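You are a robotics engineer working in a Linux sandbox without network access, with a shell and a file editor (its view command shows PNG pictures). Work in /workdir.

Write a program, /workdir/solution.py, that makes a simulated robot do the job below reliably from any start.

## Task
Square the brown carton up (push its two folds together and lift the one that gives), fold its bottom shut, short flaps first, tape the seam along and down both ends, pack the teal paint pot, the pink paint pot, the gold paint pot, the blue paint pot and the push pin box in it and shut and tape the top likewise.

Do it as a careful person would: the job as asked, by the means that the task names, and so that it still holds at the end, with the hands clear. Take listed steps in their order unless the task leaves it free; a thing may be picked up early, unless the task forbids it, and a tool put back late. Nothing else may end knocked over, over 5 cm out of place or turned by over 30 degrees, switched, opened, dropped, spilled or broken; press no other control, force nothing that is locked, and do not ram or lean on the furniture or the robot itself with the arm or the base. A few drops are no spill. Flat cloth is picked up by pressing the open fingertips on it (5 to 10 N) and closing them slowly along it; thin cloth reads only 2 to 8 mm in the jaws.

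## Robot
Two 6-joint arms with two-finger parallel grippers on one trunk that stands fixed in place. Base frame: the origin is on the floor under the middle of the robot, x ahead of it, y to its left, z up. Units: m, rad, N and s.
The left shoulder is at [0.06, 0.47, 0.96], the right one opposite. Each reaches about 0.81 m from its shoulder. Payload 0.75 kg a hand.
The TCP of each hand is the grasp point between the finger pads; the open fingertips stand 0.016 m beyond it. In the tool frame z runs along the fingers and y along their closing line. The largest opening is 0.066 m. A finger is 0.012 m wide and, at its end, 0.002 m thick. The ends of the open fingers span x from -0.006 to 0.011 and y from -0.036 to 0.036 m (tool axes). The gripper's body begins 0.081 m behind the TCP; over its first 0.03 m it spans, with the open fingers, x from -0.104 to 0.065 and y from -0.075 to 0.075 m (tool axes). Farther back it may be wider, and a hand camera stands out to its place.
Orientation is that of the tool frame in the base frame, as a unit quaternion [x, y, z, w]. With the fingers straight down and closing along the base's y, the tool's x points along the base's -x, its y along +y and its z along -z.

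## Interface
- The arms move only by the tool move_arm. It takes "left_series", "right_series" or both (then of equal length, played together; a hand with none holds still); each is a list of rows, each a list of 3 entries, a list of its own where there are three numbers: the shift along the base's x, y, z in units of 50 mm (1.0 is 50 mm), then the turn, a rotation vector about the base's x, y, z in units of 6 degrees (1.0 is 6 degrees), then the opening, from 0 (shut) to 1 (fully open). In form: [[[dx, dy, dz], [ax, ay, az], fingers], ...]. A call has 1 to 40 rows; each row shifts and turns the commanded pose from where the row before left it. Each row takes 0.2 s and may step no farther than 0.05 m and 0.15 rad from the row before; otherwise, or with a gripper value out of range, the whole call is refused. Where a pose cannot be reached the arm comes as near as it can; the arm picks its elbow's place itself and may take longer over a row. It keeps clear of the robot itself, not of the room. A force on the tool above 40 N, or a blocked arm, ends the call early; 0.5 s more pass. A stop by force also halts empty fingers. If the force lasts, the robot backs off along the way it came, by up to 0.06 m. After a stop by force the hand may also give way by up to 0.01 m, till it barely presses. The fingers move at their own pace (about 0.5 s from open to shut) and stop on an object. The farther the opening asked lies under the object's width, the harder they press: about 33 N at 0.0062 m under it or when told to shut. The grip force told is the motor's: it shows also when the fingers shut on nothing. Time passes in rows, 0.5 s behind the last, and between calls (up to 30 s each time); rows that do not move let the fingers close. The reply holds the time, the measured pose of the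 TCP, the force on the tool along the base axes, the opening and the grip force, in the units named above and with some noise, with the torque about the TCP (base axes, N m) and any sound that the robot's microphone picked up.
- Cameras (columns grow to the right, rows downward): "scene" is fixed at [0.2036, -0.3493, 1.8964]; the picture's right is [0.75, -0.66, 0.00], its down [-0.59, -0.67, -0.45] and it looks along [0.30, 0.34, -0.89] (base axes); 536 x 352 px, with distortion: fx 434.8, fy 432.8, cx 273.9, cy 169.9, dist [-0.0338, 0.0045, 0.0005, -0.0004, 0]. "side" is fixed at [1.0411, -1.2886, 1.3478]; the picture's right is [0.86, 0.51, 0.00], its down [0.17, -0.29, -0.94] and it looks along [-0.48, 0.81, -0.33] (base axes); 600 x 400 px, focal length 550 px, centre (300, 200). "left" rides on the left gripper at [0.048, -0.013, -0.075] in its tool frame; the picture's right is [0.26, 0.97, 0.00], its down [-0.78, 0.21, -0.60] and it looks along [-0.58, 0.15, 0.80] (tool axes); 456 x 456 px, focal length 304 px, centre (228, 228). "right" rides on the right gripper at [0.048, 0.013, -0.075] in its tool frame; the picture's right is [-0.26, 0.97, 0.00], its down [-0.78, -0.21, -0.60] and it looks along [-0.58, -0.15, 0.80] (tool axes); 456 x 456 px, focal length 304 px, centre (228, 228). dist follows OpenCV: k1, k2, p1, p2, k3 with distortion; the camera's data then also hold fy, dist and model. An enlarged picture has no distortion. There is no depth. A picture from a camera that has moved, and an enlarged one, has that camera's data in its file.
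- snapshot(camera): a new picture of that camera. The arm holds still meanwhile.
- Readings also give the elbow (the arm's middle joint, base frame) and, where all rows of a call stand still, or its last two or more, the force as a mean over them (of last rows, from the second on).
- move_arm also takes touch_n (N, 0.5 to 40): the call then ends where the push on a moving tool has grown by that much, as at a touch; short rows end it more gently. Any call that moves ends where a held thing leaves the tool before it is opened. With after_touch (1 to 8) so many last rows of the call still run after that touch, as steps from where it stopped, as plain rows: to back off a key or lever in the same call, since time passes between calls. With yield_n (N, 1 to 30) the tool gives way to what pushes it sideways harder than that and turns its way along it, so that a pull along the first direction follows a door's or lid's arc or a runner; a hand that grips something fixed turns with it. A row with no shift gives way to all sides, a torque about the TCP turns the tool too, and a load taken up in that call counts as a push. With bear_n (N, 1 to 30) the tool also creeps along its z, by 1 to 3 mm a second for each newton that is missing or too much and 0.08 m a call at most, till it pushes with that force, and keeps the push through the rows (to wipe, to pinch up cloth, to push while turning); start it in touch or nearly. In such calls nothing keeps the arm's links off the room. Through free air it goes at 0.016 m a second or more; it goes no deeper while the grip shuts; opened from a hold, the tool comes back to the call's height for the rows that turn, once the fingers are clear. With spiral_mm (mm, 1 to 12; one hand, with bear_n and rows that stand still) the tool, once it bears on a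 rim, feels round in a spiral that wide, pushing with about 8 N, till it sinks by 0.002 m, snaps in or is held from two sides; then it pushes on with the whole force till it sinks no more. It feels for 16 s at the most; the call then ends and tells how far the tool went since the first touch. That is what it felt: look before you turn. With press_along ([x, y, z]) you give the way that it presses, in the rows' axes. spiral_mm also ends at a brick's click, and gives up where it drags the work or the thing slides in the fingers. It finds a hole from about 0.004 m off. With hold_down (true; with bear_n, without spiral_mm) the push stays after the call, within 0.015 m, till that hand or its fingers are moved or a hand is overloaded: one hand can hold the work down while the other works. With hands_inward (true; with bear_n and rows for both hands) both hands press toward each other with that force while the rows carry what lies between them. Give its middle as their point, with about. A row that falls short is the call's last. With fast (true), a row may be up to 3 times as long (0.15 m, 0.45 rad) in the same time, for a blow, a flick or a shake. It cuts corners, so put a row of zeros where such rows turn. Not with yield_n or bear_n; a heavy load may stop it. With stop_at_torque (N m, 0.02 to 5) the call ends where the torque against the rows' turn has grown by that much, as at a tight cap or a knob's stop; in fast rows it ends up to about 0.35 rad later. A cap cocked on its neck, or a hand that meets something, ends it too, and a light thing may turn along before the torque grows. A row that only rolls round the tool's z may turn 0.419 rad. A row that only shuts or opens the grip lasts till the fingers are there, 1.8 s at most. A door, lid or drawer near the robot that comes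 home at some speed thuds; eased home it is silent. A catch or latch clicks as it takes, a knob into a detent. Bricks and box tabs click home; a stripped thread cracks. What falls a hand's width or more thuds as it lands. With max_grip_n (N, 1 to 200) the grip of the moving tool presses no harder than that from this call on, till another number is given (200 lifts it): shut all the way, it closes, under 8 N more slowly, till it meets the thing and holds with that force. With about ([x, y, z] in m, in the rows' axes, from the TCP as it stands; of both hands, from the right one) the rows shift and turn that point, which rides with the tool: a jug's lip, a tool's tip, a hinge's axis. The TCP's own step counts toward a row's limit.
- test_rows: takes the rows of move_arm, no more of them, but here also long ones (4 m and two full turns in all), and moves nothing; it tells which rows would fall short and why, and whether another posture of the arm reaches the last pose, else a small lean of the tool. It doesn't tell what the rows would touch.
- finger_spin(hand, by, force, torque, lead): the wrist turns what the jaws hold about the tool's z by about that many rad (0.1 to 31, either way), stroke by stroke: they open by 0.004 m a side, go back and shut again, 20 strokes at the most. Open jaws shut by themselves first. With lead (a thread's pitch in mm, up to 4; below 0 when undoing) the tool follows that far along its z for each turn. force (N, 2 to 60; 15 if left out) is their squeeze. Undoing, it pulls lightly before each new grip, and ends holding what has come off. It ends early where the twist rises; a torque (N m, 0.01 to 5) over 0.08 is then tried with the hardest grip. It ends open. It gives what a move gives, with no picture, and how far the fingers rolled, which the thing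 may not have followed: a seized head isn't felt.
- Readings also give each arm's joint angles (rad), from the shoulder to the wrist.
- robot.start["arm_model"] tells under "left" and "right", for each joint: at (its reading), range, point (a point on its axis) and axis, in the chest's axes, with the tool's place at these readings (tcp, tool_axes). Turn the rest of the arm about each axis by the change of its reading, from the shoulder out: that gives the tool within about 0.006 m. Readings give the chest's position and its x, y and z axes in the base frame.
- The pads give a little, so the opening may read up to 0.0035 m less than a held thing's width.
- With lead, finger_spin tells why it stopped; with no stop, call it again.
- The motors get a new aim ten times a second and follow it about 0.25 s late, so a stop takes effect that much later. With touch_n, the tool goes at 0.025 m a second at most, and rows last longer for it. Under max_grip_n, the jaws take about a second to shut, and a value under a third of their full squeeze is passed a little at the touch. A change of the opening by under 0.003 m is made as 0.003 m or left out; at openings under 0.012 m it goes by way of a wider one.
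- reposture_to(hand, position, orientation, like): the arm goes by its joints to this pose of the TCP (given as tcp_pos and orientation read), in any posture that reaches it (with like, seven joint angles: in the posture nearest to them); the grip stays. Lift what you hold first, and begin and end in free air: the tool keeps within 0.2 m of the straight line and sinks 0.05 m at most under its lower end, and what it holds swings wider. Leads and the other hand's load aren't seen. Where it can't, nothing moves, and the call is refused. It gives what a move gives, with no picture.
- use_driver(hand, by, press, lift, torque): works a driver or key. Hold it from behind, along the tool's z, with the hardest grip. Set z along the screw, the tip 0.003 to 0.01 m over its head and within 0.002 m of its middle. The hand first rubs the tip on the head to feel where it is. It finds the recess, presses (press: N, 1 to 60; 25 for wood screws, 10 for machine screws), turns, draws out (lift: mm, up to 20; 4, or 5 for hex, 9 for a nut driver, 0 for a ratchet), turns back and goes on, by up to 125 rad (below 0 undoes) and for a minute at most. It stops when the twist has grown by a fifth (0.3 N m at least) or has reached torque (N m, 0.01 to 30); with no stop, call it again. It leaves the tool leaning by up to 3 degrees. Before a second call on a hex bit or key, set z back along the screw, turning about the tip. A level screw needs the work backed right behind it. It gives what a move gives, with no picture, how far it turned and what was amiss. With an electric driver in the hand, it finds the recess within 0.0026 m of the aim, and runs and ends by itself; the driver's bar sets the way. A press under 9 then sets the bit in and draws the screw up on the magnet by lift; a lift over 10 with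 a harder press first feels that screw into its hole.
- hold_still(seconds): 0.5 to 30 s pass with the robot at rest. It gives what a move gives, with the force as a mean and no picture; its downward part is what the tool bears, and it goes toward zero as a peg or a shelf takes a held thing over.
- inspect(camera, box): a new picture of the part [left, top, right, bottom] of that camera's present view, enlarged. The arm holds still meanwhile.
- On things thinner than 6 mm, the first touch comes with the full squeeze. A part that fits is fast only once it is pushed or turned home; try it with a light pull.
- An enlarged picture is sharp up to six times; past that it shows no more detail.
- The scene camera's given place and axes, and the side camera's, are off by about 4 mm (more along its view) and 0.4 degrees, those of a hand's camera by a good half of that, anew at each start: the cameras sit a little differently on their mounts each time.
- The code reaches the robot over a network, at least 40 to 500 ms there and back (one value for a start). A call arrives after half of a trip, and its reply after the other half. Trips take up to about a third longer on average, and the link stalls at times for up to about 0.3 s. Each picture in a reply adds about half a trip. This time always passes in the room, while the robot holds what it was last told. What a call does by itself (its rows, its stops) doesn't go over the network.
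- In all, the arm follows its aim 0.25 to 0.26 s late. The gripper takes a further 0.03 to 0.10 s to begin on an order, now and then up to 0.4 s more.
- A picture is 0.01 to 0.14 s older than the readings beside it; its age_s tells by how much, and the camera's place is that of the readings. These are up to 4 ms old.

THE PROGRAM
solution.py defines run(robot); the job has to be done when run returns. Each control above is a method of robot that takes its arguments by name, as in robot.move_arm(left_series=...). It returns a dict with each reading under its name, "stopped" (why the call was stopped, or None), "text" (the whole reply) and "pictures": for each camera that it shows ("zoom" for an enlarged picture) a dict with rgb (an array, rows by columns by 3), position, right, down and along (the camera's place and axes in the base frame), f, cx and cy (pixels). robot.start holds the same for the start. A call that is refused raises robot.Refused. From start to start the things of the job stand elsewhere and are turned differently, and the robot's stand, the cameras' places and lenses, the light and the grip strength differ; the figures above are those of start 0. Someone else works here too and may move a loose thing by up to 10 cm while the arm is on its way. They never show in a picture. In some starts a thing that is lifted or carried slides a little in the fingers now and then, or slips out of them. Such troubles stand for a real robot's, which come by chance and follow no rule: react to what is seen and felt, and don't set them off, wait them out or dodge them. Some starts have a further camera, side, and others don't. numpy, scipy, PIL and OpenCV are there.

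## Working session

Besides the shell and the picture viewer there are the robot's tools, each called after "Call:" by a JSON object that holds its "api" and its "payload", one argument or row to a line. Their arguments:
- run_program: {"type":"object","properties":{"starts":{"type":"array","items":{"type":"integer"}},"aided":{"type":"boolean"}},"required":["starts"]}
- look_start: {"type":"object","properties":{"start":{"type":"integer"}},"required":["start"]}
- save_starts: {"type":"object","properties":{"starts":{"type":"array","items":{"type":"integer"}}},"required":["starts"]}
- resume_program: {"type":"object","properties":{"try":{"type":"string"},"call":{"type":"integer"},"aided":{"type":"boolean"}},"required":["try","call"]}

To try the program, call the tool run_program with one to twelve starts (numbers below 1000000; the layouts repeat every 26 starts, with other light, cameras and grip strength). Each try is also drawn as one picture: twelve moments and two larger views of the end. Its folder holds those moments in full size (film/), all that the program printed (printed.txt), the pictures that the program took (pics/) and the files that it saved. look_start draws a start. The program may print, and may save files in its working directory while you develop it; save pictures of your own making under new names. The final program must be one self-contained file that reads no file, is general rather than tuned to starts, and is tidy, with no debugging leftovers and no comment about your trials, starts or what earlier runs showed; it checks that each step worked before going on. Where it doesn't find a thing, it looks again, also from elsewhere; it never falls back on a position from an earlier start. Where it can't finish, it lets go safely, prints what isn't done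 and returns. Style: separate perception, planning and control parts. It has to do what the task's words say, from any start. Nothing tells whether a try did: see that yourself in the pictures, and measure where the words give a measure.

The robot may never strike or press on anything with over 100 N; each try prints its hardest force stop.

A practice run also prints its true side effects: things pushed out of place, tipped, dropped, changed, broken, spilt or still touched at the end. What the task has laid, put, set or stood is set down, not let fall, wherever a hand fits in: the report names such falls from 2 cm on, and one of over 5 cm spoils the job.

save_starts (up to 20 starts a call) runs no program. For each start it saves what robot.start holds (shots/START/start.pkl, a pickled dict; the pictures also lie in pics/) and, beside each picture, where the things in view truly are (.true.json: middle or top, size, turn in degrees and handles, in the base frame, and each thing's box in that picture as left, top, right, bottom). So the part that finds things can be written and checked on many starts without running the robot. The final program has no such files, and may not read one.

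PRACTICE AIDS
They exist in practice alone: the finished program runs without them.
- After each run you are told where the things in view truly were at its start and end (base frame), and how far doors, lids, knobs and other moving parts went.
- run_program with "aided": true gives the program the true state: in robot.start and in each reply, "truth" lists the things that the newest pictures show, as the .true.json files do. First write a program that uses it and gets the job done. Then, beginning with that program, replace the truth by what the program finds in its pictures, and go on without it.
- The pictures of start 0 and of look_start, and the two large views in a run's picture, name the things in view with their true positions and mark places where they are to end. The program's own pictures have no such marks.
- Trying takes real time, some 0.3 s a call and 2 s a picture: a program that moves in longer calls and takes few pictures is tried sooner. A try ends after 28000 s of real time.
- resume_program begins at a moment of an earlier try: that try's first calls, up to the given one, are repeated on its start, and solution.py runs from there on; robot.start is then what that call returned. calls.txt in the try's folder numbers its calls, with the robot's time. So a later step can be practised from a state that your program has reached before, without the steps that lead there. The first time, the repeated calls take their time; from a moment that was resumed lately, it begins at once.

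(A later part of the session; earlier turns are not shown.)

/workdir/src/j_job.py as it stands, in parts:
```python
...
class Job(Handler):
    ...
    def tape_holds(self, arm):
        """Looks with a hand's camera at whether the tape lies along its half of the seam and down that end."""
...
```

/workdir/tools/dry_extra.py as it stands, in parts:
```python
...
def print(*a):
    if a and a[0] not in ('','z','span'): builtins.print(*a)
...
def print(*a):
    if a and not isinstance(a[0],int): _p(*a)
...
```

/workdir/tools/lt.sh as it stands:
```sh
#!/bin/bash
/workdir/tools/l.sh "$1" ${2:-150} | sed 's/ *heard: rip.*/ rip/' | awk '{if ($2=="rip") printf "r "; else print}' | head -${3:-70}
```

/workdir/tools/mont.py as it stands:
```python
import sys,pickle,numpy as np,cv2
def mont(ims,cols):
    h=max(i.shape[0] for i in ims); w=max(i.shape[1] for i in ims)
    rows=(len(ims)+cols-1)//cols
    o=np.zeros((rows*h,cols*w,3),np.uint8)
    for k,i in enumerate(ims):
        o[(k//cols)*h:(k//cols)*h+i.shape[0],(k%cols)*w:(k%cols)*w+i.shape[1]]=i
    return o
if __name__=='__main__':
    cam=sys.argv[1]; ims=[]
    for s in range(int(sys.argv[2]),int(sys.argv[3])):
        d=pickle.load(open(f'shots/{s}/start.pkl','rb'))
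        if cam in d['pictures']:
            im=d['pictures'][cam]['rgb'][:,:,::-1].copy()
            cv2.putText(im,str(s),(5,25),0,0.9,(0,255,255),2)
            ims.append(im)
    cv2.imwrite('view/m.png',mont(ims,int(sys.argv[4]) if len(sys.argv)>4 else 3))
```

Call:
{"api": "run_program", "payload": {
  "starts": [0,1,7,8,10,13],
  "aided": true
}}

```text
start 0: the program ran to its end; ended at 1790 s after 815 calls; force stops 0; side effects: none; picture: runs/120_start0/film.png
truly, at the start (base frame, m): teal paint pot middle [0.517, 0.235, 0.76], turned -48.0 degrees; brown carton inside top [0.375, 0.002, 0.818], turned -87.0 degrees; pink paint pot middle [0.573, 0.396, 0.76], turned -60.0 degrees; gold paint pot middle [0.695, -0.201, 0.76], turned -109.0 degrees; blue paint pot middle [0.707, -0.291, 0.76], turned -93.0 degrees; push pin box middle [0.477, 0.344, 0.757], turned -54.0 degrees; brown carton left top flap middle [0.498, 0.038, 0.748], turned to 0.0 degrees (shut 90.0, open 0.0); brown carton left wall middle [0.416, 0.034, 0.748], turned to 2.0 degrees (shut 90.0, open 0.0); red tape gun middle [0.432, -0.408, 0.769], turned 11.0 degrees; brown carton left bottom flap middle [0.334, 0.03, 0.748], turned to 0.0 degrees (shut 90.0, open 0.0); brown carton front top flap middle [0.504, 0.009, 0.742], turned to 0.0 degrees (shut 90.0, open 0.0); brown carton front bottom flap middle [0.331, 0.0, 0.742], turned to 0.0 degrees (shut 90.0, open 0.0); carton leaflet middle [0.788, 0.076, 0.873], turned -88.0 degrees
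truly, at the end (base frame, m): brown carton middle [0.386, -0.122, 0.79], turned 149.0 degrees; teal paint pot middle [0.338, -0.05, 0.767], turned 60.0 degrees; brown carton inside top [0.426, -0.057, 0.748], turned 149.0 degrees; pink paint pot middle [0.475, -0.127, 0.767], turned -178.0 degrees; gold paint pot middle [0.372, 0.012, 0.767], turned -32.0 degrees; blue paint pot middle [0.507, -0.07, 0.767], turned -78.0 degrees; push pin box middle [0.419, -0.062, 0.764], turned 17.0 degrees; red tape gun middle [0.43, -0.409, 0.769], turned 23.0 degrees
truly, parts that move: brown carton left top flap turns from 90 (shut) to 0 (open) degrees: 0 at the start, -1.3 to 126.9 on the way, 90 at the end; brown carton left wall turns from 90 (shut) to 0 (open) degrees: 2 at the start, 2 to 134.9 on the way, 88.6 at the end; brown carton left bottom flap turns from 90 (shut) to 0 (open) degrees: 0 at the start, -0.5 to 136.9 on the way, 89.7 at the end; brown carton front top flap turns from 90 (shut) to 0 (open) degrees: 0 at the start, -41.1 to 90.3 on the way, 90.1 at the end; brown carton front bottom flap turns from 90 (shut) to 0 (open) degrees: 0 at the start, -4 to 90.3 on the way, 90 at the end; brown carton back top flap turns from 90 (shut) to 0 (open) degrees: 0 at the start, -47.6 to 90.3 on the way, 90.3 at the end; brown carton back wall turns from 90 (shut) to 0 (open) degrees: 178 at the start, 45.1 to 178 on the way, 91.4 at the end; brown carton right top flap turns from 90 (shut) to 0 (open) degrees: -0 at the start, -0 to 125.3 on the way, 90 at the end

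start 1: the program ran to its end; ended at 1120 s after 558 calls; force stops 0; side effects: none; picture: runs/120_start1/film.png
truly, at the start (base frame, m): brown carton middle [0.448, 0.084, 0.742], turned -84.0 degrees; teal paint pot middle [0.639, 0.237, 0.76], turned -64.0 degrees; brown carton inside top [0.406, 0.079, 0.818], turned -84.0 degrees; pink paint pot middle [0.718, 0.363, 0.76], turned -105.0 degrees; gold paint pot middle [0.565, -0.28, 0.76], turned -73.0 degrees; blue paint pot middle [0.672, -0.277, 0.76], turned -100.0 degrees; push pin box middle [0.477, 0.373, 0.757], turned -91.0 degrees; brown carton left bottom flap middle [0.363, 0.105, 0.748], turned to 0.0 degrees (shut 90.0, open 0.0); brown carton left wall middle [0.445, 0.114, 0.748], turned to 2.0 degrees (shut 90.0, open 0.0); brown carton front bottom flap middle [0.362, 0.075, 0.742], turned to 0.0 degrees (shut 90.0, open 0.0); brown carton left top flap middle [0.527, 0.122, 0.748], turned to 0.0 degrees (shut 90.0, open 0.0); brown carton front top flap middle [0.534, 0.092, 0.742], turned to 0.0 degrees (shut 90.0, open 0.0); brown carton back bottom flap middle [0.378, -0.074, 0.751], turned to 0.0 degrees (shut 90.0, open 0.0); brown carton back wall middle [0.464, -0.065, 0.751], turned to 178.0 degrees (shut 90.0, open 0.0)
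truly, at the end (base frame, m): brown carton middle [0.392, -0.127, 0.864], turned -26.0 degrees; teal paint pot middle [0.606, 0.35, 0.76], turned -63.0 degrees; brown carton inside top [0.425, -0.058, 0.906], turned -26.0 degrees; pink paint pot middle [0.718, 0.363, 0.76], turned -105.0 degrees; gold paint pot middle [0.565, -0.28, 0.76], turned -73.0 degrees; blue paint pot middle [0.672, -0.277, 0.76], turned -100.0 degrees; push pin box middle [0.477, 0.373, 0.757], turned -91.0 degrees
truly, parts that move: brown carton left bottom flap turns from 90 (shut) to 0 (open) degrees: 0 at the start, -0.9 to 136.3 on the way, 90 at the end; brown carton left wall turns from 90 (shut) to 0 (open) degrees: 2 at the start, 2 to 135 on the way, 88.6 at the end; brown carton front bottom flap turns from 90 (shut) to 0 (open) degrees: 0 at the start, -4.4 to 90.3 on the way, 90.3 at the end; brown carton left top flap turns from 90 (shut) to 0 (open) degrees: 0 at the start, -1.3 to 0 on the way, -0.9 at the end; brown carton front top flap turns from 90 (shut) to 0 (open) degrees: 0 at the start, 0 to 5 on the way, 1.3 at the end; brown carton back bottom flap turns from 90 (shut) to 0 (open) degrees: 0 at the start, -11.8 to 90.3 on the way, 90.3 at the end; brown carton back wall turns from 90 (shut) to 0 (open) degrees: 178 at the start, 45 to 178 on the way, 91.4 at the end; brown carton back top flap turns from 90 (shut) to 0 (open) degrees: 0 at the start, -1.3 to 2 on the way, 0.5 at the end

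start 7: the program ran to its end; ended at 2274 s after 1112 calls; force stops 1, the hardest at 40 N; side effects: none; picture: runs/120_start7/film.png
truly, at the start (base frame, m): brown carton middle [0.363, 0.058, 0.742], turned -65.0 degrees; teal paint pot middle [0.653, 0.152, 0.76], turned -71.0 degrees; brown carton inside top [0.325, 0.04, 0.818], turned -65.0 degrees; pink paint pot middle [0.523, 0.237, 0.76], turned -78.0 degrees; gold paint pot middle [0.421, -0.302, 0.76], turned -77.0 degrees; blue paint pot middle [0.449, -0.403, 0.76], turned -111.0 degrees; push pin box middle [0.353, 0.25, 0.757], turned -105.0 degrees; brown carton back bottom flap middle [0.349, -0.114, 0.751], turned to 0.0 degrees (shut 90.0, open 0.0); brown carton back wall middle [0.427, -0.078, 0.751], turned to 178.0 degrees (shut 90.0, open 0.0); brown carton front bottom flap middle [0.285, 0.021, 0.742], turned to 0.0 degrees (shut 90.0, open 0.0); brown carton back top flap middle [0.505, -0.041, 0.751], turned to 0.0 degrees (shut 90.0, open 0.0); brown carton left bottom flap middle [0.275, 0.05, 0.748], turned to 0.0 degrees (shut 90.0, open 0.0); brown carton left wall middle [0.35, 0.085, 0.748], turned to 2.0 degrees (shut 90.0, open 0.0); brown carton front top flap middle [0.441, 0.095, 0.742], turned to 0.0 degrees (shut 90.0, open 0.0); brown carton left top flap middle [0.425, 0.12, 0.748], turned to 0.0 degrees (shut 90.0, open 0.0)
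truly, at the end (base frame, m): brown carton middle [0.4, -0.128, 0.79], turned 152.0 degrees; teal paint pot middle [0.348, -0.056, 0.767], turned 93.0 degrees; brown carton inside top [0.436, -0.06, 0.748], turned 152.0 degrees; pink paint pot middle [0.489, -0.127, 0.767], turned 159.0 degrees; gold paint pot middle [0.52, -0.065, 0.767], turned -124.0 degrees; blue paint pot middle [0.377, 0.005, 0.767], turned 83.0 degrees; push pin box middle [0.429, -0.067, 0.764], turned 20.0 degrees; red tape gun middle [0.435, -0.516, 0.769], turned 5.0 degrees
truly, parts that move: brown carton back bottom flap turns from 90 (shut) to 0 (open) degrees: 0 at the start, -12.2 to 90.3 on the way, 90 at the end; brown carton back wall turns from 90 (shut) to 0 (open) degrees: 178 at the start, 45 to 178 on the way, 91.9 at the end; brown carton front bottom flap turns from 90 (shut) to 0 (open) degrees: 0 at the start, -1.2 to 90.3 on the way, 90 at the end; brown carton back top flap turns from 90 (shut) to 0 (open) degrees: 0 at the start, -45.2 to 90.3 on the way, 90.3 at the end; brown carton left bottom flap turns from 90 (shut) to 0 (open) degrees: 0 at the start, -0.5 to 138.6 on the way, 89.7 at the end; brown carton left wall turns from 90 (shut) to 0 (open) degrees: 2 at the start, 2 to 135 on the way, 88.1 at the end; brown carton front top flap turns from 90 (shut) to 0 (open) degrees: 0 at the start, -42.9 to 90.3 on the way, 90.2 at the end; brown carton left top flap turns from 90 (shut) to 0 (open) degrees: 0 at the start, -1.3 to 128.1 on the way, 90 at the end

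start 8: the program ran to its end; ended at 968 s after 472 calls; force stops 8, the hardest at 47 N; side effects: none; picture: runs/120_start8/film.png
truly, at the start (base frame, m): brown carton middle [0.332, 0.063, 0.742], turned -77.0 degrees; teal paint pot middle [0.48, 0.229, 0.76], turned -52.0 degrees; brown carton inside top [0.291, 0.054, 0.818], turned -77.0 degrees; pink paint pot middle [0.498, 0.382, 0.76], turned -85.0 degrees; gold paint pot middle [0.692, -0.212, 0.76], turned -76.0 degrees; blue paint pot middle [0.683, -0.313, 0.76], turned -72.0 degrees; push pin box middle [0.267, 0.233, 0.757], turned -80.0 degrees; brown carton left top flap middle [0.405, 0.111, 0.748], turned to 0.0 degrees (shut 90.0, open 0.0); brown carton left wall middle [0.325, 0.093, 0.748], turned to 2.0 degrees (shut 90.0, open 0.0); brown carton front top flap middle [0.416, 0.083, 0.742], turned to 0.0 degrees (shut 90.0, open 0.0); brown carton left bottom flap middle [0.245, 0.074, 0.748], turned to 0.0 degrees (shut 90.0, open 0.0); brown carton front bottom flap middle [0.248, 0.044, 0.742], turned to 0.0 degrees (shut 90.0, open 0.0); red tape gun middle [0.381, -0.377, 0.769], turned 8.0 degrees; brown carton back top flap middle [0.45, -0.063, 0.751], turned to 0.0 degrees (shut 90.0, open 0.0); brown carton back wall middle [0.365, -0.083, 0.751], turned to 178.0 degrees (shut 90.0, open 0.0); carton leaflet middle [0.724, 0.112, 0.873], turned -93.0 degrees
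truly, at the end (base frame, m): brown carton middle [0.396, -0.121, 0.864], turned -26.0 degrees; teal paint pot middle [0.603, 0.401, 0.76], turned -17.0 degrees; pink paint pot middle [0.498, 0.382, 0.76], turned -85.0 degrees; gold paint pot middle [0.692, -0.212, 0.76], turned -76.0 degrees; blue paint pot middle [0.683, -0.313, 0.76], turned -72.0 degrees; push pin box middle [0.328, 0.353, 0.757], turned -81.0 degrees; red tape gun middle [0.379, -0.377, 0.769], turned 7.0 degrees
truly, parts that move: brown carton left top flap turns from 90 (shut) to 0 (open) degrees: 0 at the start, -1.3 to 0 on the way, -1.1 at the end; brown carton left wall turns from 90 (shut) to 0 (open) degrees: 2 at the start, 2 to 135 on the way, 89.1 at the end; brown carton front top flap turns from 90 (shut) to 0 (open) degrees: 0 at the start, 0 to 4.6 on the way, 2 at the end; brown carton left bottom flap turns from 90 (shut) to 0 (open) degrees: 0 at the start, -1 to 136.9 on the way, 87.8 at the end; brown carton front bottom flap turns from 90 (shut) to 0 (open) degrees: 0 at the start, 0 to 90.3 on the way, 53.1 at the end; brown carton back top flap turns from 90 (shut) to 0 (open) degrees: 0 at the start, -0.9 to 2.6 on the way, 1.1 at the end; brown carton back wall turns from 90 (shut) to 0 (open) degrees: 178 at the start, 45 to 178 on the way, 90.9 at the end; brown carton back bottom flap turns from 90 (shut) to 0 (open) degrees: 0 at the start, -6.2 to 90.3 on the way, 49.6 at the end

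start 10: the program ran to its end; ended at 1657 s after 860 calls; force stops 0; side effects: none; picture: runs/120_start10/film.png
truly, at the start (base frame, m): teal paint pot middle [0.546, 0.214, 0.76], turned -110.0 degrees; brown carton inside top [0.367, 0.016, 0.818], turned -97.0 degrees; pink paint pot middle [0.649, 0.245, 0.76], turned -65.0 degrees; gold paint pot middle [0.518, -0.315, 0.76], turned -121.0 degrees; blue paint pot middle [0.67, -0.34, 0.76], turned -121.0 degrees; push pin box middle [0.367, 0.255, 0.757], turned -108.0 degrees; brown carton back bottom flap middle [0.304, -0.127, 0.751], turned to 0.0 degrees (shut 90.0, open 0.0); brown carton back wall middle [0.389, -0.138, 0.751], turned to 178.0 degrees (shut 90.0, open 0.0); brown carton right bottom flap middle [0.304, -0.158, 0.744], turned to -0.0 degrees (shut 90.0, open 0.0); brown carton right wall middle [0.386, -0.168, 0.744], turned to 2.0 degrees (shut 90.0, open 0.0); brown carton back top flap middle [0.475, -0.149, 0.751], turned to 0.0 degrees (shut 90.0, open 0.0); brown carton front bottom flap middle [0.323, 0.022, 0.742], turned to 0.0 degrees (shut 90.0, open 0.0); brown carton right top flap middle [0.467, -0.178, 0.744], turned to -0.0 degrees (shut 90.0, open 0.0); brown carton left bottom flap middle [0.33, 0.051, 0.748], turned to 0.0 degrees (shut 90.0, open 0.0); brown carton left wall middle [0.412, 0.041, 0.748], turned to 2.0 degrees (shut 90.0, open 0.0); brown carton front top flap middle [0.494, 0.0, 0.742], turned to 0.0 degrees (shut 90.0, open 0.0)
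truly, at the end (base frame, m): brown carton middle [0.38, -0.119, 0.79], turned 148.0 degrees; teal paint pot middle [0.334, -0.041, 0.767], turned 38.0 degrees; brown carton inside top [0.42, -0.054, 0.748], turned 148.0 degrees; pink paint pot middle [0.468, -0.121, 0.767], turned -127.0 degrees; gold paint pot middle [0.507, -0.06, 0.767], turned -153.0 degrees; blue paint pot middle [0.367, 0.018, 0.767], turned -47.0 degrees; push pin box middle [0.415, -0.061, 0.764], turned 5.0 degrees; red tape gun middle [0.462, -0.456, 0.769], turned 16.0 degrees
truly, parts that move: brown carton back bottom flap turns from 90 (shut) to 0 (open) degrees: 0 at the start, -9.4 to 90.3 on the way, 90 at the end; brown carton back wall turns from 90 (shut) to 0 (open) degrees: 178 at the start, 46.7 to 178 on the way, 91.6 at the end; brown carton right bottom flap turns from 90 (shut) to 0 (open) degrees: -0 at the start, -0.9 to 137.3 on the way, 89.7 at the end; brown carton right wall turns from 90 (shut) to 0 (open) degrees: 2 at the start, 2 to 133.3 on the way, 88.4 at the end; brown carton back top flap turns from 90 (shut) to 0 (open) degrees: 0 at the start, -43.7 to 90.3 on the way, 90.3 at the end; brown carton front bottom flap turns from 90 (shut) to 0 (open) degrees: 0 at the start, -5.2 to 90.3 on the way, 90 at the end; brown carton right top flap turns from 90 (shut) to 0 (open) degrees: -0 at the start, -0 to 129.1 on the way, 90 at the end; brown carton left bottom flap turns from 90 (shut) to 0 (open) degrees: 0 at the start, -0.5 to 138.6 on the way, 89.7 at the end

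start 13: the program ran to its end; ended at 1631 s after 848 calls; force stops 0; side effects: none; picture: runs/120_start13/film.png
truly, at the start (base frame, m): brown carton middle [0.392, 0.043, 0.742], turned -73.0 degrees; teal paint pot middle [0.644, 0.103, 0.76], turned -89.0 degrees; brown carton inside top [0.352, 0.031, 0.818], turned -73.0 degrees; pink paint pot middle [0.609, 0.233, 0.76], turned -109.0 degrees; gold paint pot middle [0.463, -0.327, 0.76], turned -107.0 degrees; blue paint pot middle [0.576, -0.433, 0.76], turned -83.0 degrees; push pin box middle [0.421, 0.256, 0.757], turned -63.0 degrees; brown carton back bottom flap middle [0.355, -0.125, 0.751], turned to 0.0 degrees (shut 90.0, open 0.0); brown carton right bottom flap middle [0.367, -0.153, 0.744], turned to -0.0 degrees (shut 90.0, open 0.0); brown carton back wall middle [0.437, -0.1, 0.751], turned to 178.0 degrees (shut 90.0, open 0.0); brown carton right wall middle [0.446, -0.129, 0.744], turned to 2.0 degrees (shut 90.0, open 0.0); brown carton front bottom flap middle [0.31, 0.018, 0.742], turned to 0.0 degrees (shut 90.0, open 0.0); brown carton left bottom flap middle [0.304, 0.047, 0.748], turned to 0.0 degrees (shut 90.0, open 0.0); brown carton left wall middle [0.383, 0.072, 0.748], turned to 2.0 degrees (shut 90.0, open 0.0); brown carton back top flap middle [0.519, -0.074, 0.751], turned to 0.0 degrees (shut 90.0, open 0.0); brown carton left top flap middle [0.462, 0.097, 0.748], turned to 0.0 degrees (shut 90.0, open 0.0)
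truly, at the end (base frame, m): brown carton middle [0.388, -0.126, 0.79], turned 150.0 degrees; teal paint pot middle [0.337, -0.054, 0.767], turned 100.0 degrees; brown carton inside top [0.426, -0.06, 0.748], turned 150.0 degrees; pink paint pot middle [0.476, -0.13, 0.767], turned 127.0 degrees; gold paint pot middle [0.509, -0.069, 0.767], turned 179.0 degrees; blue paint pot middle [0.372, 0.012, 0.767], turned 84.0 degrees; push pin box middle [0.416, -0.073, 0.764], turned 17.0 degrees; red tape gun middle [0.377, -0.483, 0.769], turned 11.0 degrees
truly, parts that move: brown carton back bottom flap turns from 90 (shut) to 0 (open) degrees: 0 at the start, -9.9 to 90.3 on the way, 90 at the end; brown carton right bottom flap turns from 90 (shut) to 0 (open) degrees: -0 at the start, -0.7 to 137.3 on the way, 89.7 at the end; brown carton back wall turns from 90 (shut) to 0 (open) degrees: 178 at the start, 46.5 to 178 on the way, 91.8 at the end; brown carton right wall turns from 90 (shut) to 0 (open) degrees: 2 at the start, 2 to 133.5 on the way, 88.2 at the end; brown carton front bottom flap turns from 90 (shut) to 0 (open) degrees: 0 at the start, -6.3 to 90.3 on the way, 90 at the end; brown carton left bottom flap turns from 90 (shut) to 0 (open) degrees: 0 at the start, -1.1 to 137.2 on the way, 89.7 at the end; brown carton left wall turns from 90 (shut) to 0 (open) degrees: 2 at the start, 2 to 133.5 on the way, 88.2 at the end; brown carton back top flap turns from 90 (shut) to 0 (open) degrees: 0 at the start, -46 to 90.3 on the way, 90.3 at the end
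```

```bash
cd /workdir; cat > tools/s.sh <<'E'
#!/bin/bash
# s.sh N : summary of the newest N runs
cd /workdir; for d in $(ls -d runs/* | tail -${1:-1}); do echo "=== $d: $(grep -h -E 'done:' $d/log.txt | tail -1 | cut -c1-60) $(grep -h 'end, cpu' $d/log.txt | cut -c1-22)"; grep -h -E "trouble|FAILED|Error|^Trouble|force|thud|tape_holds.*False|> search" $d/log.txt | cut -c1-${2:-170} | head -${3:-12}; done
E
chmod +x tools/s.sh; tools/s.sh 6
```

```text
=== runs/120_start0: #815 done: taping the top cpu 3 #815 end, cpu 62.3 TRU
#5 > search carton | TRUE 
#33 > search tape gun | TRUE 
=== runs/120_start1: #251 done: folding the bottom shut cpu 12 #558 end, cpu 30.8 TRU
#5 > search carton | TRUE 
#348 tape_holds left False
#348 trouble with taping the seam: the tape does not lie all along the seam and down both ends
#446 tape_holds left False
#446 trouble with taping the seam: the tape does not lie all along the seam and down both ends
#544 tape_holds left False
#544 trouble with taping the seam: the tape does not lie all along the seam and down both ends
#551 FAILED taping the bottom Traceback (most recent call last):
=== runs/120_start10: #860 done: taping the top cpu 3 #860 end, cpu 63.3 TRU
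#5 > search carton | TRUE 
=== runs/120_start13: #848 done: taping the top cpu 2 #848 end, cpu 58.3 TRU
#5 > search carton | TRUE 
=== runs/120_start7: #788 done: folding the top shut cpu 9 #1112 end, cpu 68.4 TR
#5 > search carton | TRUE 
#882 tape_holds left False
#882 trouble with taping the seam: the tape does not lie all along the seam and down both ends
#899     stopped in row 1 (right hand): the force on the tool passed its limit at 40 N (the readings are from after the stop); the commanded pose is now the measured one
#901 trouble with taking the gun: stopped in row 1 (right hand): the force on the tool passed its limit at 40 N (the readings are from after the stop); the commanded pose
#999 tape_holds right False
#999 trouble with taping the seam: the tape does not lie all along the seam and down both ends
#1098 tape_holds right False
#1098 trouble with taping the seam: the tape does not lie all along the seam and down both ends
#1105 FAILED taping the top Traceback (most recent call last):
=== runs/120_start8: #268 done: folding the bottom shut cpu 11 #472 end, cpu 23.7 TRU
#5 > search carton | TRUE 
#276 trouble with taking the gun: the fingers did not shut deep round the gun's handle
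#291 trouble with taking the gun: the fingers did not shut deep round the gun's handle
#306 trouble with taking the gun: the fingers did not shut deep round the gun's handle
#320     stopped in row 3 (right hand): the force on the tool passed its limit at 44 N (the readings are from after the stop); the commanded pose is now the measured one
#322 trouble with taking the gun: stopped in row 3 (right hand): the force on the tool passed its limit at 44 N (the readings are from after the stop); the commanded pose
#329 trouble with taping the seam: taking the gun did not work
#342     stopped in row 3 (right hand): the force on the tool passed its limit at 47 N (the readings are from after the stop); the commanded pose is now the measured one
#344 trouble with taking the gun: stopped in row 3 (right hand): the force on the tool passed its limit at 47 N (the readings are from after the stop); the commanded pose
#356     stopped in row 4 (right hand): the force on the tool passed its limit at 44 N (the readings are from after the stop); the commanded pose is now the measured one
#358 trouble with taking the gun: stopped in row 4 (right hand): the force on the tool passed its limit at 44 N (the readings are from after the stop); the commanded pose
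#370     stopped in row 10 (right hand): the force on the tool passed its limit at 40 N (the readings are from after the stop); the commanded pose is now the measured one
```

```bash
cd /workdir; awk '{n=substr($1,2)+0} n>=251 && n<=350' runs/120_start1/log.txt | grep -v "measure" | sed 's/ *heard: rip.*/ rip/' | awk '{if ($2=="rip") printf "r "; else print}' | cut -c1-130; ls runs/120_start1/pics | grep png | awk -F_ '$1>330 && $1<400' | tr '\n' ' '
```

```text
#251 done: folding the bottom shut cpu 12
#251 == checkpoint bottom | TRUE bB=48 fB=53 fT=2 lB=88 lW=88 rB=88 rW=88
#251 > take_gun  | TRUE bB=48 fB=53 fT=2 lB=88 lW=88 rB=88 rW=88
#268 gun taken 20.3 | hold -52.2 -12.9 -13.4 rot 4.6 -43.1 -0.4 EST -55.0 -18.0 -19.0 rot 0.0 -42.0 0.0
#268 > tape_stroke  | TRUE bB=48 fB=53 lB=88 lW=88 rB=88 rW=88
#273 gun seen True | hold -58.9 -17.5 -26.8 rot 8.1 -42.0 -2.4 EST -57.9 -17.8 -21.8 rot 0.7 -41.5 -0.4
#285 > set_roller    | TRUE bB=90 bT=1 fB=90 lB=90 lT=-1 lW=88 rB=90
#286      tape 129 -3 -69 20 | T 131 -2 -67 psi 1 C 423 -55 -27
#288      tape 105 -1 -62 20 | T 124 -1 -65 psi -2 C 423 -55 -27
r #289      tape 113 -3 -45 21 | T 124 -6 -47 psi -4 C 423 -55 -27
#290      tape 115 -3 -33 22 | T 125 -8 -35 psi -6 C 423 -55 -27
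#291      tape 118 -3 -17 23 | T 124 -9 -21 psi -7 C 423 -55 -27
r #292      tape 118 -2 -6 23 | T 124 -9 -10 psi -8 C 423 -55 -27
#292 > set_roller    | TRUE bB=90 bT=1 fB=90 lB=90 lT=-1 lW=88 rB=90
#293      tape 138 -5 2 20 | T 123 -11 -4 psi -4 C 423 -55 -27
r #295      tape 105 1 16 19 | T 82 -5 11 psi -3 C 423 -55 -27
r #296      tape 80 -4 11 19 | T 58 -8 12 psi -3 C 423 -55 -27
r #297      tape 65 -3 13 19 | T 44 -9 12 psi -4 C 423 -55 -27
r #298      tape 51 -2 12 19 | T 29 -8 11 psi -5 C 423 -55 -27
r #307      tape 33 -4 12 19 | T 8 -11 12 psi -6 C 423 -55 -27
r #308      tape 18 -1 16 19 | T -6 -9 12 psi -11 C 423 -55 -27
r #309      tape 1 -2 12 19 | T -21 -10 12 psi -15 C 423 -55 -27
#310      tape -14 -1 13 19 | T -31 -11 13 psi -22 C 423 -55 -27
r #311      tape -33 -1 13 19 | T -49 -11 12 psi -26 C 423 -55 -27
r #312      tape -46 1 14 20 | T -59 -12 12 psi -36 C 423 -55 -27
#313      tape -58 -2 12 20 | T -69 -12 13 psi -43 C 423 -55 -27
#314      tape -73 -3 10 21 | T -79 -18 13 psi -50 C 423 -55 -27
#315      tape -89 -2 9 22 | T -92 -21 13 psi -58 C 423 -55 -27
#316      tape -108 -2 6 23 | T -108 -23 12 psi -65 C 423 -55 -27
#316 > set_roller    | TRUE bB=90 bT=2 fB=90 lB=90 lW=88 rB=90 rW=88
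#317     heard: snap 
#317      tape -108 -4 15 19 | T -103 -28 21 psi -60 C 423 -54 -26
#319      tape -113 -7 -24 21 | T -125 -55 -30 psi -62 C 423 -54 -26
#320      tape -115 -6 -43 22 | T -125 -60 -50 psi -60 C 423 -54 -26
#321      tape -114 -6 -55 22 | T -127 -64 -67 psi -59 C 423 -54 -26
#322      tape -119 -5 -64 22 | T -128 -66 -73 psi -45 C 423 -54 -26
#323      tape -122 -6 -66 22 | T -132 -66 -74 psi -41 C 423 -54 -26
#324      tape -128 -3 -65 22 | T -137 -66 -72 psi -36 C 423 -54 -26
#325      tape -133 1 -66 22 | T -141 -66 -70 psi -32 C 423 -54 -26
#326      tape -140 3 -66 21 | T -146 -70 -67 psi -28 C 423 -54 -26
#330 > put_back right | TRUE bB=90 bT=2 fB=90 lB=90 lW=89 rB=90 rW=89
#333 gun seen True | hold -53.3 -14.0 -20.4 rot -5.8 -38.4 5.6 EST -44.4 -11.2 -28.5 rot 2.3 -40.2 4.4
#348 tape_holds left False
#348 trouble with taping the seam: the tape does not lie all along the seam and down both ends
#348 > back_off  | TRUE bB=90 bT=2 fB=90 lB=90 lW=89 rB=90
348_left.png 349_zoom.png 377_zoom.png 384_right.png 387_zoom.png 389_left.png 391_left.png 393_left.png 
```

```bash
cd /workdir; awk '{n=substr($1,2)+0} n>=268 && n<=345' runs/120_start8/log.txt | cut -c1-200 | head -40
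```

```text
#268    measure share 0.77 of 355 EST corner 88.2 bB=49 fB=53 lB=85 rB=87 front 394.8 -113.1 862.7 yaw -25.3 | TRUE bB=50 bT=1 fB=53 fT=2 lB=88 lT=-1 lW=89 rB=88 front ([0.396, -0.121, 0.864], -26.0, 
#268 done: folding the bottom shut cpu 11
#268 == checkpoint bottom | TRUE bB=50 bT=1 fB=53 fT=2 lB=88 lT=-1 lW=89 rB=88
#268 > take_gun  | TRUE bB=50 bT=1 fB=53 fT=2 lB=88 lT=-1 lW=89 rB=88
#270    measure share 0.92 of 102 EST tape gun 382.7 -372.7 767.7 yaw 7.8 TRUE ([0.381, -0.377, 0.769], 8.0, 0, True)
#276 trouble with taking the gun: the fingers did not shut deep round the gun's handle
#276 > back_off  | TRUE bB=50 bT=1 fB=53 lB=88 lT=-1 lW=89 rB=88
#283 > take_gun  | TRUE 
#285    measure share 0.91 of 96 EST tape gun 382.1 -374.3 767.7 yaw 8.5 TRUE ([0.38, -0.378, 0.769], 9.0, 0, True)
#291 trouble with taking the gun: the fingers did not shut deep round the gun's handle
#291 > back_off  | TRUE bT=1 fB=53 fT=2 lB=88 lT=-1 lW=89 rB=88
#298 > take_gun  | TRUE 
#300    measure share 0.94 of 94 EST tape gun 380.8 -374.8 767.7 yaw 8.0 TRUE ([0.38, -0.378, 0.769], 8.0, 0, True)
#306 trouble with taking the gun: the fingers did not shut deep round the gun's handle
#306 > back_off  | TRUE bB=50 bT=1 fB=53 fT=2 lB=88 lT=-1 lW=89 rB=88
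#313 > take_gun  | TRUE 
#315    measure share 0.90 of 103 EST tape gun 380.7 -374.7 767.7 yaw 8.0 TRUE ([0.379, -0.379, 0.769], 9.0, 0, True)
#320     stopped in row 3 (right hand): the force on the tool passed its limit at 44 N (the readings are from after the stop); the commanded pose is now the measured one
#322 trouble with taking the gun: stopped in row 3 (right hand): the force on the tool passed its limit at 44 N (the readings are from after the stop); the commanded pose is now the measured one
#322 > back_off  | TRUE bB=50 bT=1 fB=53 fT=2 lB=88 lT=-1 lW=89 rB=88
#329 trouble with taping the seam: taking the gun did not work
#329 > back_off  | TRUE 
#336 > take_gun  | TRUE 
#338    measure share 0.88 of 108 EST tape gun 381.0 -374.9 767.7 yaw 7.8 TRUE ([0.379, -0.379, 0.769], 9.0, 0, True)
#342     stopped in row 3 (right hand): the force on the tool passed its limit at 47 N (the readings are from after the stop); the commanded pose is now the measured one
#344 trouble with taking the gun: stopped in row 3 (right hand): the force on the tool passed its limit at 47 N (the readings are from after the stop); the commanded pose is now the measured one
#344 > back_off  | TRUE bT=1 fB=53 fT=2 lB=88 lT=-1 lW=89 rB=88
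```

```bash
cd /workdir; cat > tools/w.sh <<'E'
#!/bin/bash
# w.sh run from to [width] [pattern to drop]
awk -v a=$2 -v b=$3 '{n=substr($1,2)+0} n>=a && n<=b' /workdir/runs/$1*/log.txt | grep -v -E "${5:-measure}" | sed 's/ *heard: rip.*/ rip/; s/ | TRUE.*//' | awk '{if ($2=="rip") printf "r "; else print}' | cut -c1-${4:-130}
E
chmod +x tools/w.sh; tools/w.sh 120_start7 788 999 | grep -v -E "^#[0-9]+ > (set_r|back_off|put_back)"; grep -h "gun taken" runs/120_*/log.txt | cut -c1-30
```

```text
#788 done: folding the top shut cpu 9
#788 == checkpoint top
#788 > take_gun 
#803 gun taken 19.1 | hold -63.4 -16.7 -28.3 rot 11.8 -39.6 -4.3 EST -55.0 -18.0 -19.0 rot 0.0 -42.0 0.0
#803 > tape_stroke 
#808 gun seen True | hold -56.6 -19.9 -15.0 rot 5.3 -41.4 -1.6 EST -53.9 -17.6 -17.7 rot 0.2 -39.1 -0.3
#821      tape 123 -3 -66 19 | T -120 1 -68 psi 1 C 431 -53 151
r #823      tape 106 -3 -60 20 | T -120 7 -66 psi -3 C 431 -53 151
r #824      tape 117 -5 -43 20 | T -119 9 -49 psi -4 C 431 -53 151
r #825      tape 119 -5 -28 20 | T -119 8 -34 psi -5 C 431 -53 151
r #826      tape 119 -5 -12 20 | T -120 11 -18 psi -5 C 431 -53 151
#827      tape 121 -6 -6 20 | T -119 12 -11 psi -5 C 431 -53 151
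#828      tape 128 -5 3 19 | T -118 9 -2 psi -4 C 431 -53 151
r #830      tape 98 1 17 19 | T -83 7 12 psi -3 C 431 -53 151
#831      tape 74 -4 11 19 | T -59 12 12 psi -3 C 431 -53 151
#832      tape 56 -5 13 19 | T -40 15 11 psi -4 C 431 -53 151
#833      tape 49 -5 12 19 | T -34 16 12 psi -5 C 431 -53 151
#842      tape 26 -3 13 19 | T -10 15 12 psi -7 C 431 -53 151
#843     heard: snap, rip 
#843      tape 8 -3 13 19 | T 9 12 12 psi -14 C 431 -53 151
r #844      tape -9 -4 13 19 | T 24 14 12 psi -20 C 431 -53 151
#845      tape -25 -3 12 19 | T 38 15 12 psi -26 C 431 -53 151
#846      tape -39 -3 12 19 | T 52 15 11 psi -31 C 431 -53 151
#847      tape -56 -2 13 19 | T 65 16 12 psi -39 C 431 -53 151
#848      tape -70 -2 13 19 | T 79 17 12 psi -47 C 431 -53 151
#849      tape -89 -4 12 19 | T 98 19 13 psi -54 C 431 -53 151
#850     heard: snap 
#850      tape -115 -12 -15 18 | T 135 25 -29 psi -53 C 431 -53 151
#851      tape -116 -4 16 18 | T 112 15 18 psi -60 C 431 -53 151
#853      tape -126 -5 -23 19 | T 123 18 -22 psi -67 C 431 -53 151
#854      tape -120 -5 -40 19 | T 125 18 -39 psi -66 C 431 -53 151
#855      tape -120 -7 -55 19 | T 124 22 -54 psi -67 C 431 -53 151
#856      tape -120 -8 -67 19 | T 123 20 -67 psi -53 C 431 -53 151
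#857      tape -120 -8 -70 19 | T 123 20 -70 psi -48 C 431 -53 151
#858      tape -121 -7 -72 19 | T 124 20 -72 psi -43 C 431 -53 151
#859      tape -125 -4 -71 19 | T 128 18 -71 psi -39 C 431 -53 151
#860      tape -132 -2 -72 19 | T 136 15 -72 psi -33 C 431 -53 151
#867 gun seen True | hold -64.8 -21.4 -29.2 rot 3.3 -40.1 2.0 EST -58.4 -19.6 -21.3 rot 2.2 -36.9 3.6
#882 tape_holds left False
#882 trouble with taping the seam: the tape does not lie all along the seam and down both ends
#889 > take_gun 
#908 > take_gun 
#920 gun taken 19.1 | hold -62.5 -17.3 -27.9 rot 11.2 -39.6 -4.6 EST -55.0 -18.0 -19.0 rot 0.0 -42.0 0.0
#920 > tape_stroke 
#925 gun seen True | hold -56.9 -20.1 -15.7 rot 7.1 -40.5 -2.7 EST -57.5 -19.0 -19.5 rot 0.2 -39.5 -0.5
#934      tape 128 1 -67 19 | T -124 1 -65 psi 1 C 433 -56 152
r #936      tape 109 1 -61 20 | T -121 5 -62 psi -3 C 433 -56 152
r #937      tape 119 -2 -43 20 | T -120 7 -45 psi -3 C 433 -56 152
r #938      tape 119 -0 -30 20 | T -119 7 -30 psi -3 C 433 -56 152
r #939      tape 121 -0 -14 20 | T -119 7 -16 psi -4 C 433 -56 152
#940      tape 120 0 -7 20 | T -120 7 -8 psi -4 C 433 -56 152
#941      tape 128 0 2 19 | T -120 4 1 psi -3 C 433 -56 152
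r #943      tape 102 4 12 19 | T -92 5 11 psi -3 C 433 -56 152
r #944      tape 82 1 12 19 | T -69 6 12 psi -3 C 433 -56 152
r #945      tape 64 2 12 19 | T -54 6 12 psi -4 C 433 -56 152
r #946      tape 49 -0 12 19 | T -37 9 12 psi -5 C 433 -57 152
r #955      tape 30 0 13 19 | T -20 9 12 psi -9 C 433 -56 152
r #956      tape 15 1 12 19 | T -2 5 11 psi -12 C 433 -56 152
r #957      tape -3 2 13 19 | T 15 7 11 psi -17 C 433 -56 152
r #958      tape -20 1 12 19 | T 30 8 11 psi -23 C 433 -56 152
r #959      tape -32 1 11 19 | T 38 8 12 psi -30 C 433 -56 152
#960      tape -45 2 12 19 | T 50 8 12 psi -35 C 433 -56 152
r #961      tape -59 2 12 19 | T 65 9 12 psi -41 C 433 -56 152
r #962      tape -74 1 11 19 | T 80 10 12 psi -48 C 433 -56 152
r #963      tape -89 1 12 19 | T 92 9 13 psi -57 C 433 -56 152
#964      tape -104 1 11 20 | T 107 10 13 psi -62 C 433 -56 152
#965      tape -110 -1 17 19 | T 109 5 19 psi -60 C 433 -56 152
r #967      tape -121 -0 -20 19 | T 123 6 -19 psi -67 C 433 -57 152
r #968      tape -120 -1 -38 19 | T 122 7 -37 psi -67 C 433 -57 152
r #969      tape -120 -1 -53 19 | T 123 6 -54 psi -66 C 433 -57 152
#970      tape -120 -3 -65 19 | T 123 10 -66 psi -52 C 433 -57 152
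#971      tape -120 -3 -68 19 | T 122 10 -68 psi -48 C 433 -57 152
#972      tape -119 -4 -69 19 | T 121 11 -69 psi -43 C 433 -57 152
#973      tape -125 0 -69 19 | T 129 7 -70 psi -38 C 434 -57 152
#974      tape -131 3 -69 19 | T 134 5 -70 psi -33 C 434 -57 152
#976     heard: snap 
#981 gun seen True | hold -65.9 -19.4 -29.7 rot 6.7 -39.9 0.9 EST -56.7 -19.3 -22.4 rot 2.3 -37.2 3.4
#992 tape_holds left True
#999 tape_holds right False
#999 trouble with taping the seam: the tape does not lie all along the seam and down both ends
#283 gun taken 19.0 | hold -58
#740 gun taken 19.0 | hold -59
#268 gun taken 20.3 | hold -52
#367 gun taken 19.1 | hold -52
#467 gun taken 19.1 | hold -52
#289 gun taken 18.9 | hold -55
#782 gun taken 18.9 | hold -56
#293 gun taken 19.1 | hold -51
#768 gun taken 19.1 | hold -52
#313 gun taken 19.1 | hold -62
#803 gun taken 19.1 | hold -63
#920 gun taken 19.1 | hold -62
#1020 gun taken 19.1 | hold -6
```

```bash
cd /workdir; ls runs/120_start7/pics | grep png | awk -F_ '$1>930' | tr '\n' ' '; cat tools/z.py | head -20
```

```text
1018_left.png 1019_zoom.png 1046_zoom.png 1052_right.png 1055_zoom.png 1058_left.png 1061_right.png 1063_right.png 1065_right.png 1074_right.png 1090_left.png 1091_zoom.png 1093_left.png 1094_zoom.png 1099_left.png 1100_zoom.png 1121_left.png 1122_zoom.png 1147_zoom.png 1153_right.png 1156_zoom.png 1159_left.png 1162_right.png 1164_right.png 1166_right.png 936_right.png 939_zoom.png 941_left.png 943_left.png 945_left.png 954_right.png 974_right.png 988_left.png 989_zoom.png 991_left.png 992_zoom.png 996_left.png 997_zoom.png import sys; sys.path.insert(0,'tools')
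from mont import mont
import cv2,glob
# usage: z.py run pattern cols [scale] [from] [to]
run=sorted(glob.glob(f'runs/{sys.argv[1]}*'))[-1]
f=sorted(glob.glob(run+'/'+sys.argv[2]))
sc=float(sys.argv[4]) if len(sys.argv)>4 else 1
if len(sys.argv)>6: f=f[int(sys.argv[5]):int(sys.argv[6])]
elif len(sys.argv)>5: f=f[int(sys.argv[5]):]
print([x.split('/')[-1] for x in f])
ims=[]
for x in f:
    im=cv2.resize(cv2.imread(x),None,fx=sc,fy=sc,interpolation=cv2.INTER_AREA)
    cv2.putText(im,x.split('/')[-1][:-4],(3,14),0,0.5,(0,255,255),1)
    ims.append(im)
import numpy as np
if not ims: ims=[np.zeros((20,20,3),"uint8")]
cv2.imwrite('view/m.png',mont(ims,int(sys.argv[3])))
```

```bash
cd /workdir; python3 - <<'E'
import cv2,numpy as np
ims=[cv2.imread(f'runs/120_start7/pics/{n}.png') for n in ('1058_left','1061_right','1063_right','1065_right')]
cv2.imwrite('view/m.png',np.vstack([np.hstack(ims[:2]),np.hstack(ims[2:])]))
E
```

```text
(no output)
```

View /workdir/view/m.png

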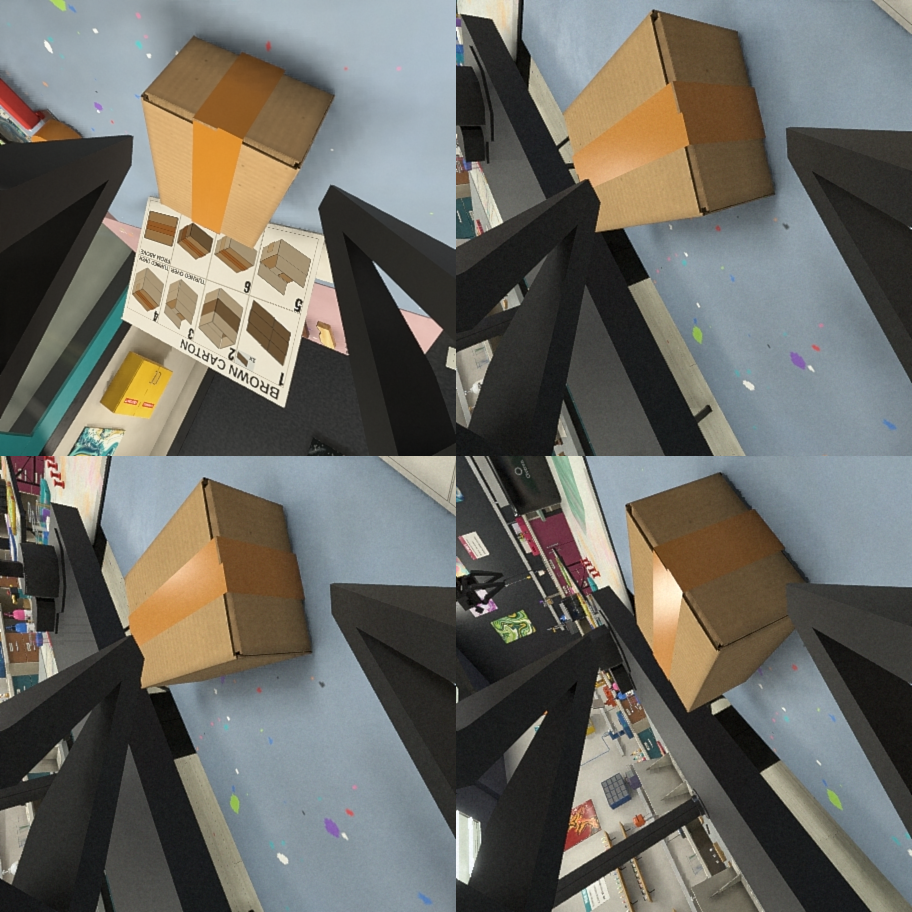

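```bash
cd /workdir; cat > tools/lat.py <<'E'
import sys,glob,re
import numpy as np
for d in sorted(sum((glob.glob(f'/workdir/runs/{r}*') for r in sys.argv[1:]),[])):
    S=[]
    for l in open(d+'/log.txt'):
        if '> tape_stroke' in l: S.append([])
        m=re.match(r'#\d+\s+tape (\S+) (\S+) (\S+) (\S+) \| T (\S+) (\S+) (\S+) psi (\S+) C \S+ \S+ (\S+)',l)
        if m and S:
            v=[float(x) for x in m.groups()]; s=-1 if v[8]>90 else 1; S[-1].append((v[0],v[1],v[2],v[4]*s,v[5]*s,v[6],v[7],v[3]))
    for s in S:
        s=np.array(s)
        if len(s)<8: continue
        x,z=s[:,3],s[:,5]; out=f'{d[-11:]:12s}'
        for m in (np.arange(len(s))==0,(x>100)&(z<-5)&(np.arange(len(s))>0),(x>25)&(z>5),(abs(x)<=25)&(z>5),(x<-25)&(x>-70)&(z>5),(x<=-70)&(z>5)&(z<15),(x<-100)&(z<-5)&(s[:,6]<-57)):
            out+=f' | {s[m,1].mean():3.0f} {(s[m,4]-s[m,1]).mean():3.0f} ={s[m,4][np.abs(s[m,4]).argmax()]:3.0f}' if m.any() else ' |             '
        print(out)
E
echo "             free (est, true-est, worst true) | far | top1 | mid | top2 | top3 | near"; python3 tools/lat.py 120
```

```text
             free (est, true-est, worst true) | far | top1 | mid | top2 | top3 | near
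/120_start0  |   1  -3 = -2 |  -0  -1 = -4 |   2  -2 =  4 |   1  -3 = -3 |   2  -5 = -6 |   2  -7 = -6 |  -1 -19 =-28
/120_start0  |   3  -2 =  1 |   1  -3 =  4 |   3  -6 = -6 |   2  -4 = -3 |   2  -7 = -6 |   3  -9 = -8 |   1  -6 = -7
/120_start1  |  -3   1 = -2 |  -2  -4 = -9 |  -2  -6 = -9 |  -2  -8 =-11 |  -1 -11 =-12 |  -2 -18 =-23 |  -6 -53 =-64
/120_start1  |  -5   2 = -3 |  -2  -5 =-10 |  -2  -7 =-10 |  -1  -8 =-10 |  -0 -12 =-17 |  -2 -22 =-26 |  -6 -56 =-68
/120_start1  |  -4   2 = -2 |  -2  -4 = -7 |  -1  -6 = -7 |  -0  -7 = -9 |  -1 -13 =-19 |  -2 -20 =-23 |  -5 -38 =-52
120_start10  |   2   3 =  5 |   3  -0 =  5 |   3  -3 =  5 |   3  -3 =  1 |   3  -5 = -4 |   5  -9 = -4 |   0 -10 =-12
120_start10  |   3   4 =  7 |   6  -1 =  8 |   5  -4 =  6 |   6  -5 =  3 |   7  -9 = -2 |   7 -12 = -6 |   2 -24 =-31
120_start13  |   1  -3 = -2 |   1  -4 = -6 |   2  -7 = -8 |   2  -6 = -6 |   2  -7 = -5 |   2  -9 = -8 |   0 -11 =-12
120_start13  |   2  -4 = -2 |   1  -3 = -2 |   2  -4 = -4 |   3  -5 = -2 |   2  -8 = -7 |   2  -8 = -6 |   0 -13 =-14
/120_start7  |  -1   0 = -1 |  -3  -3 =-10 |  -2  -6 = -8 |  -2  -7 =-10 |  -2  -6 = -9 |  -2  -8 =-11 |  -4 -25 =-35
/120_start7  |  -3   2 = -1 |  -5  -5 =-12 |  -3  -9 =-16 |  -3 -10 =-15 |  -3 -13 =-16 |  -3 -15 =-19 |  -6 -14 =-22
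/120_start7  |   1  -2 = -1 |  -0  -6 = -7 |   2  -8 = -9 |   1  -8 = -9 |   2 -10 = -9 |   1 -11 =-10 |  -1  -6 = -7
/120_start7  |   1  -1 =  0 |   0  -4 = -6 |   0  -8 =-10 |   1  -7 = -7 |   1  -8 = -8 |   1 -11 =-12 |  -2 -13 =-17
```

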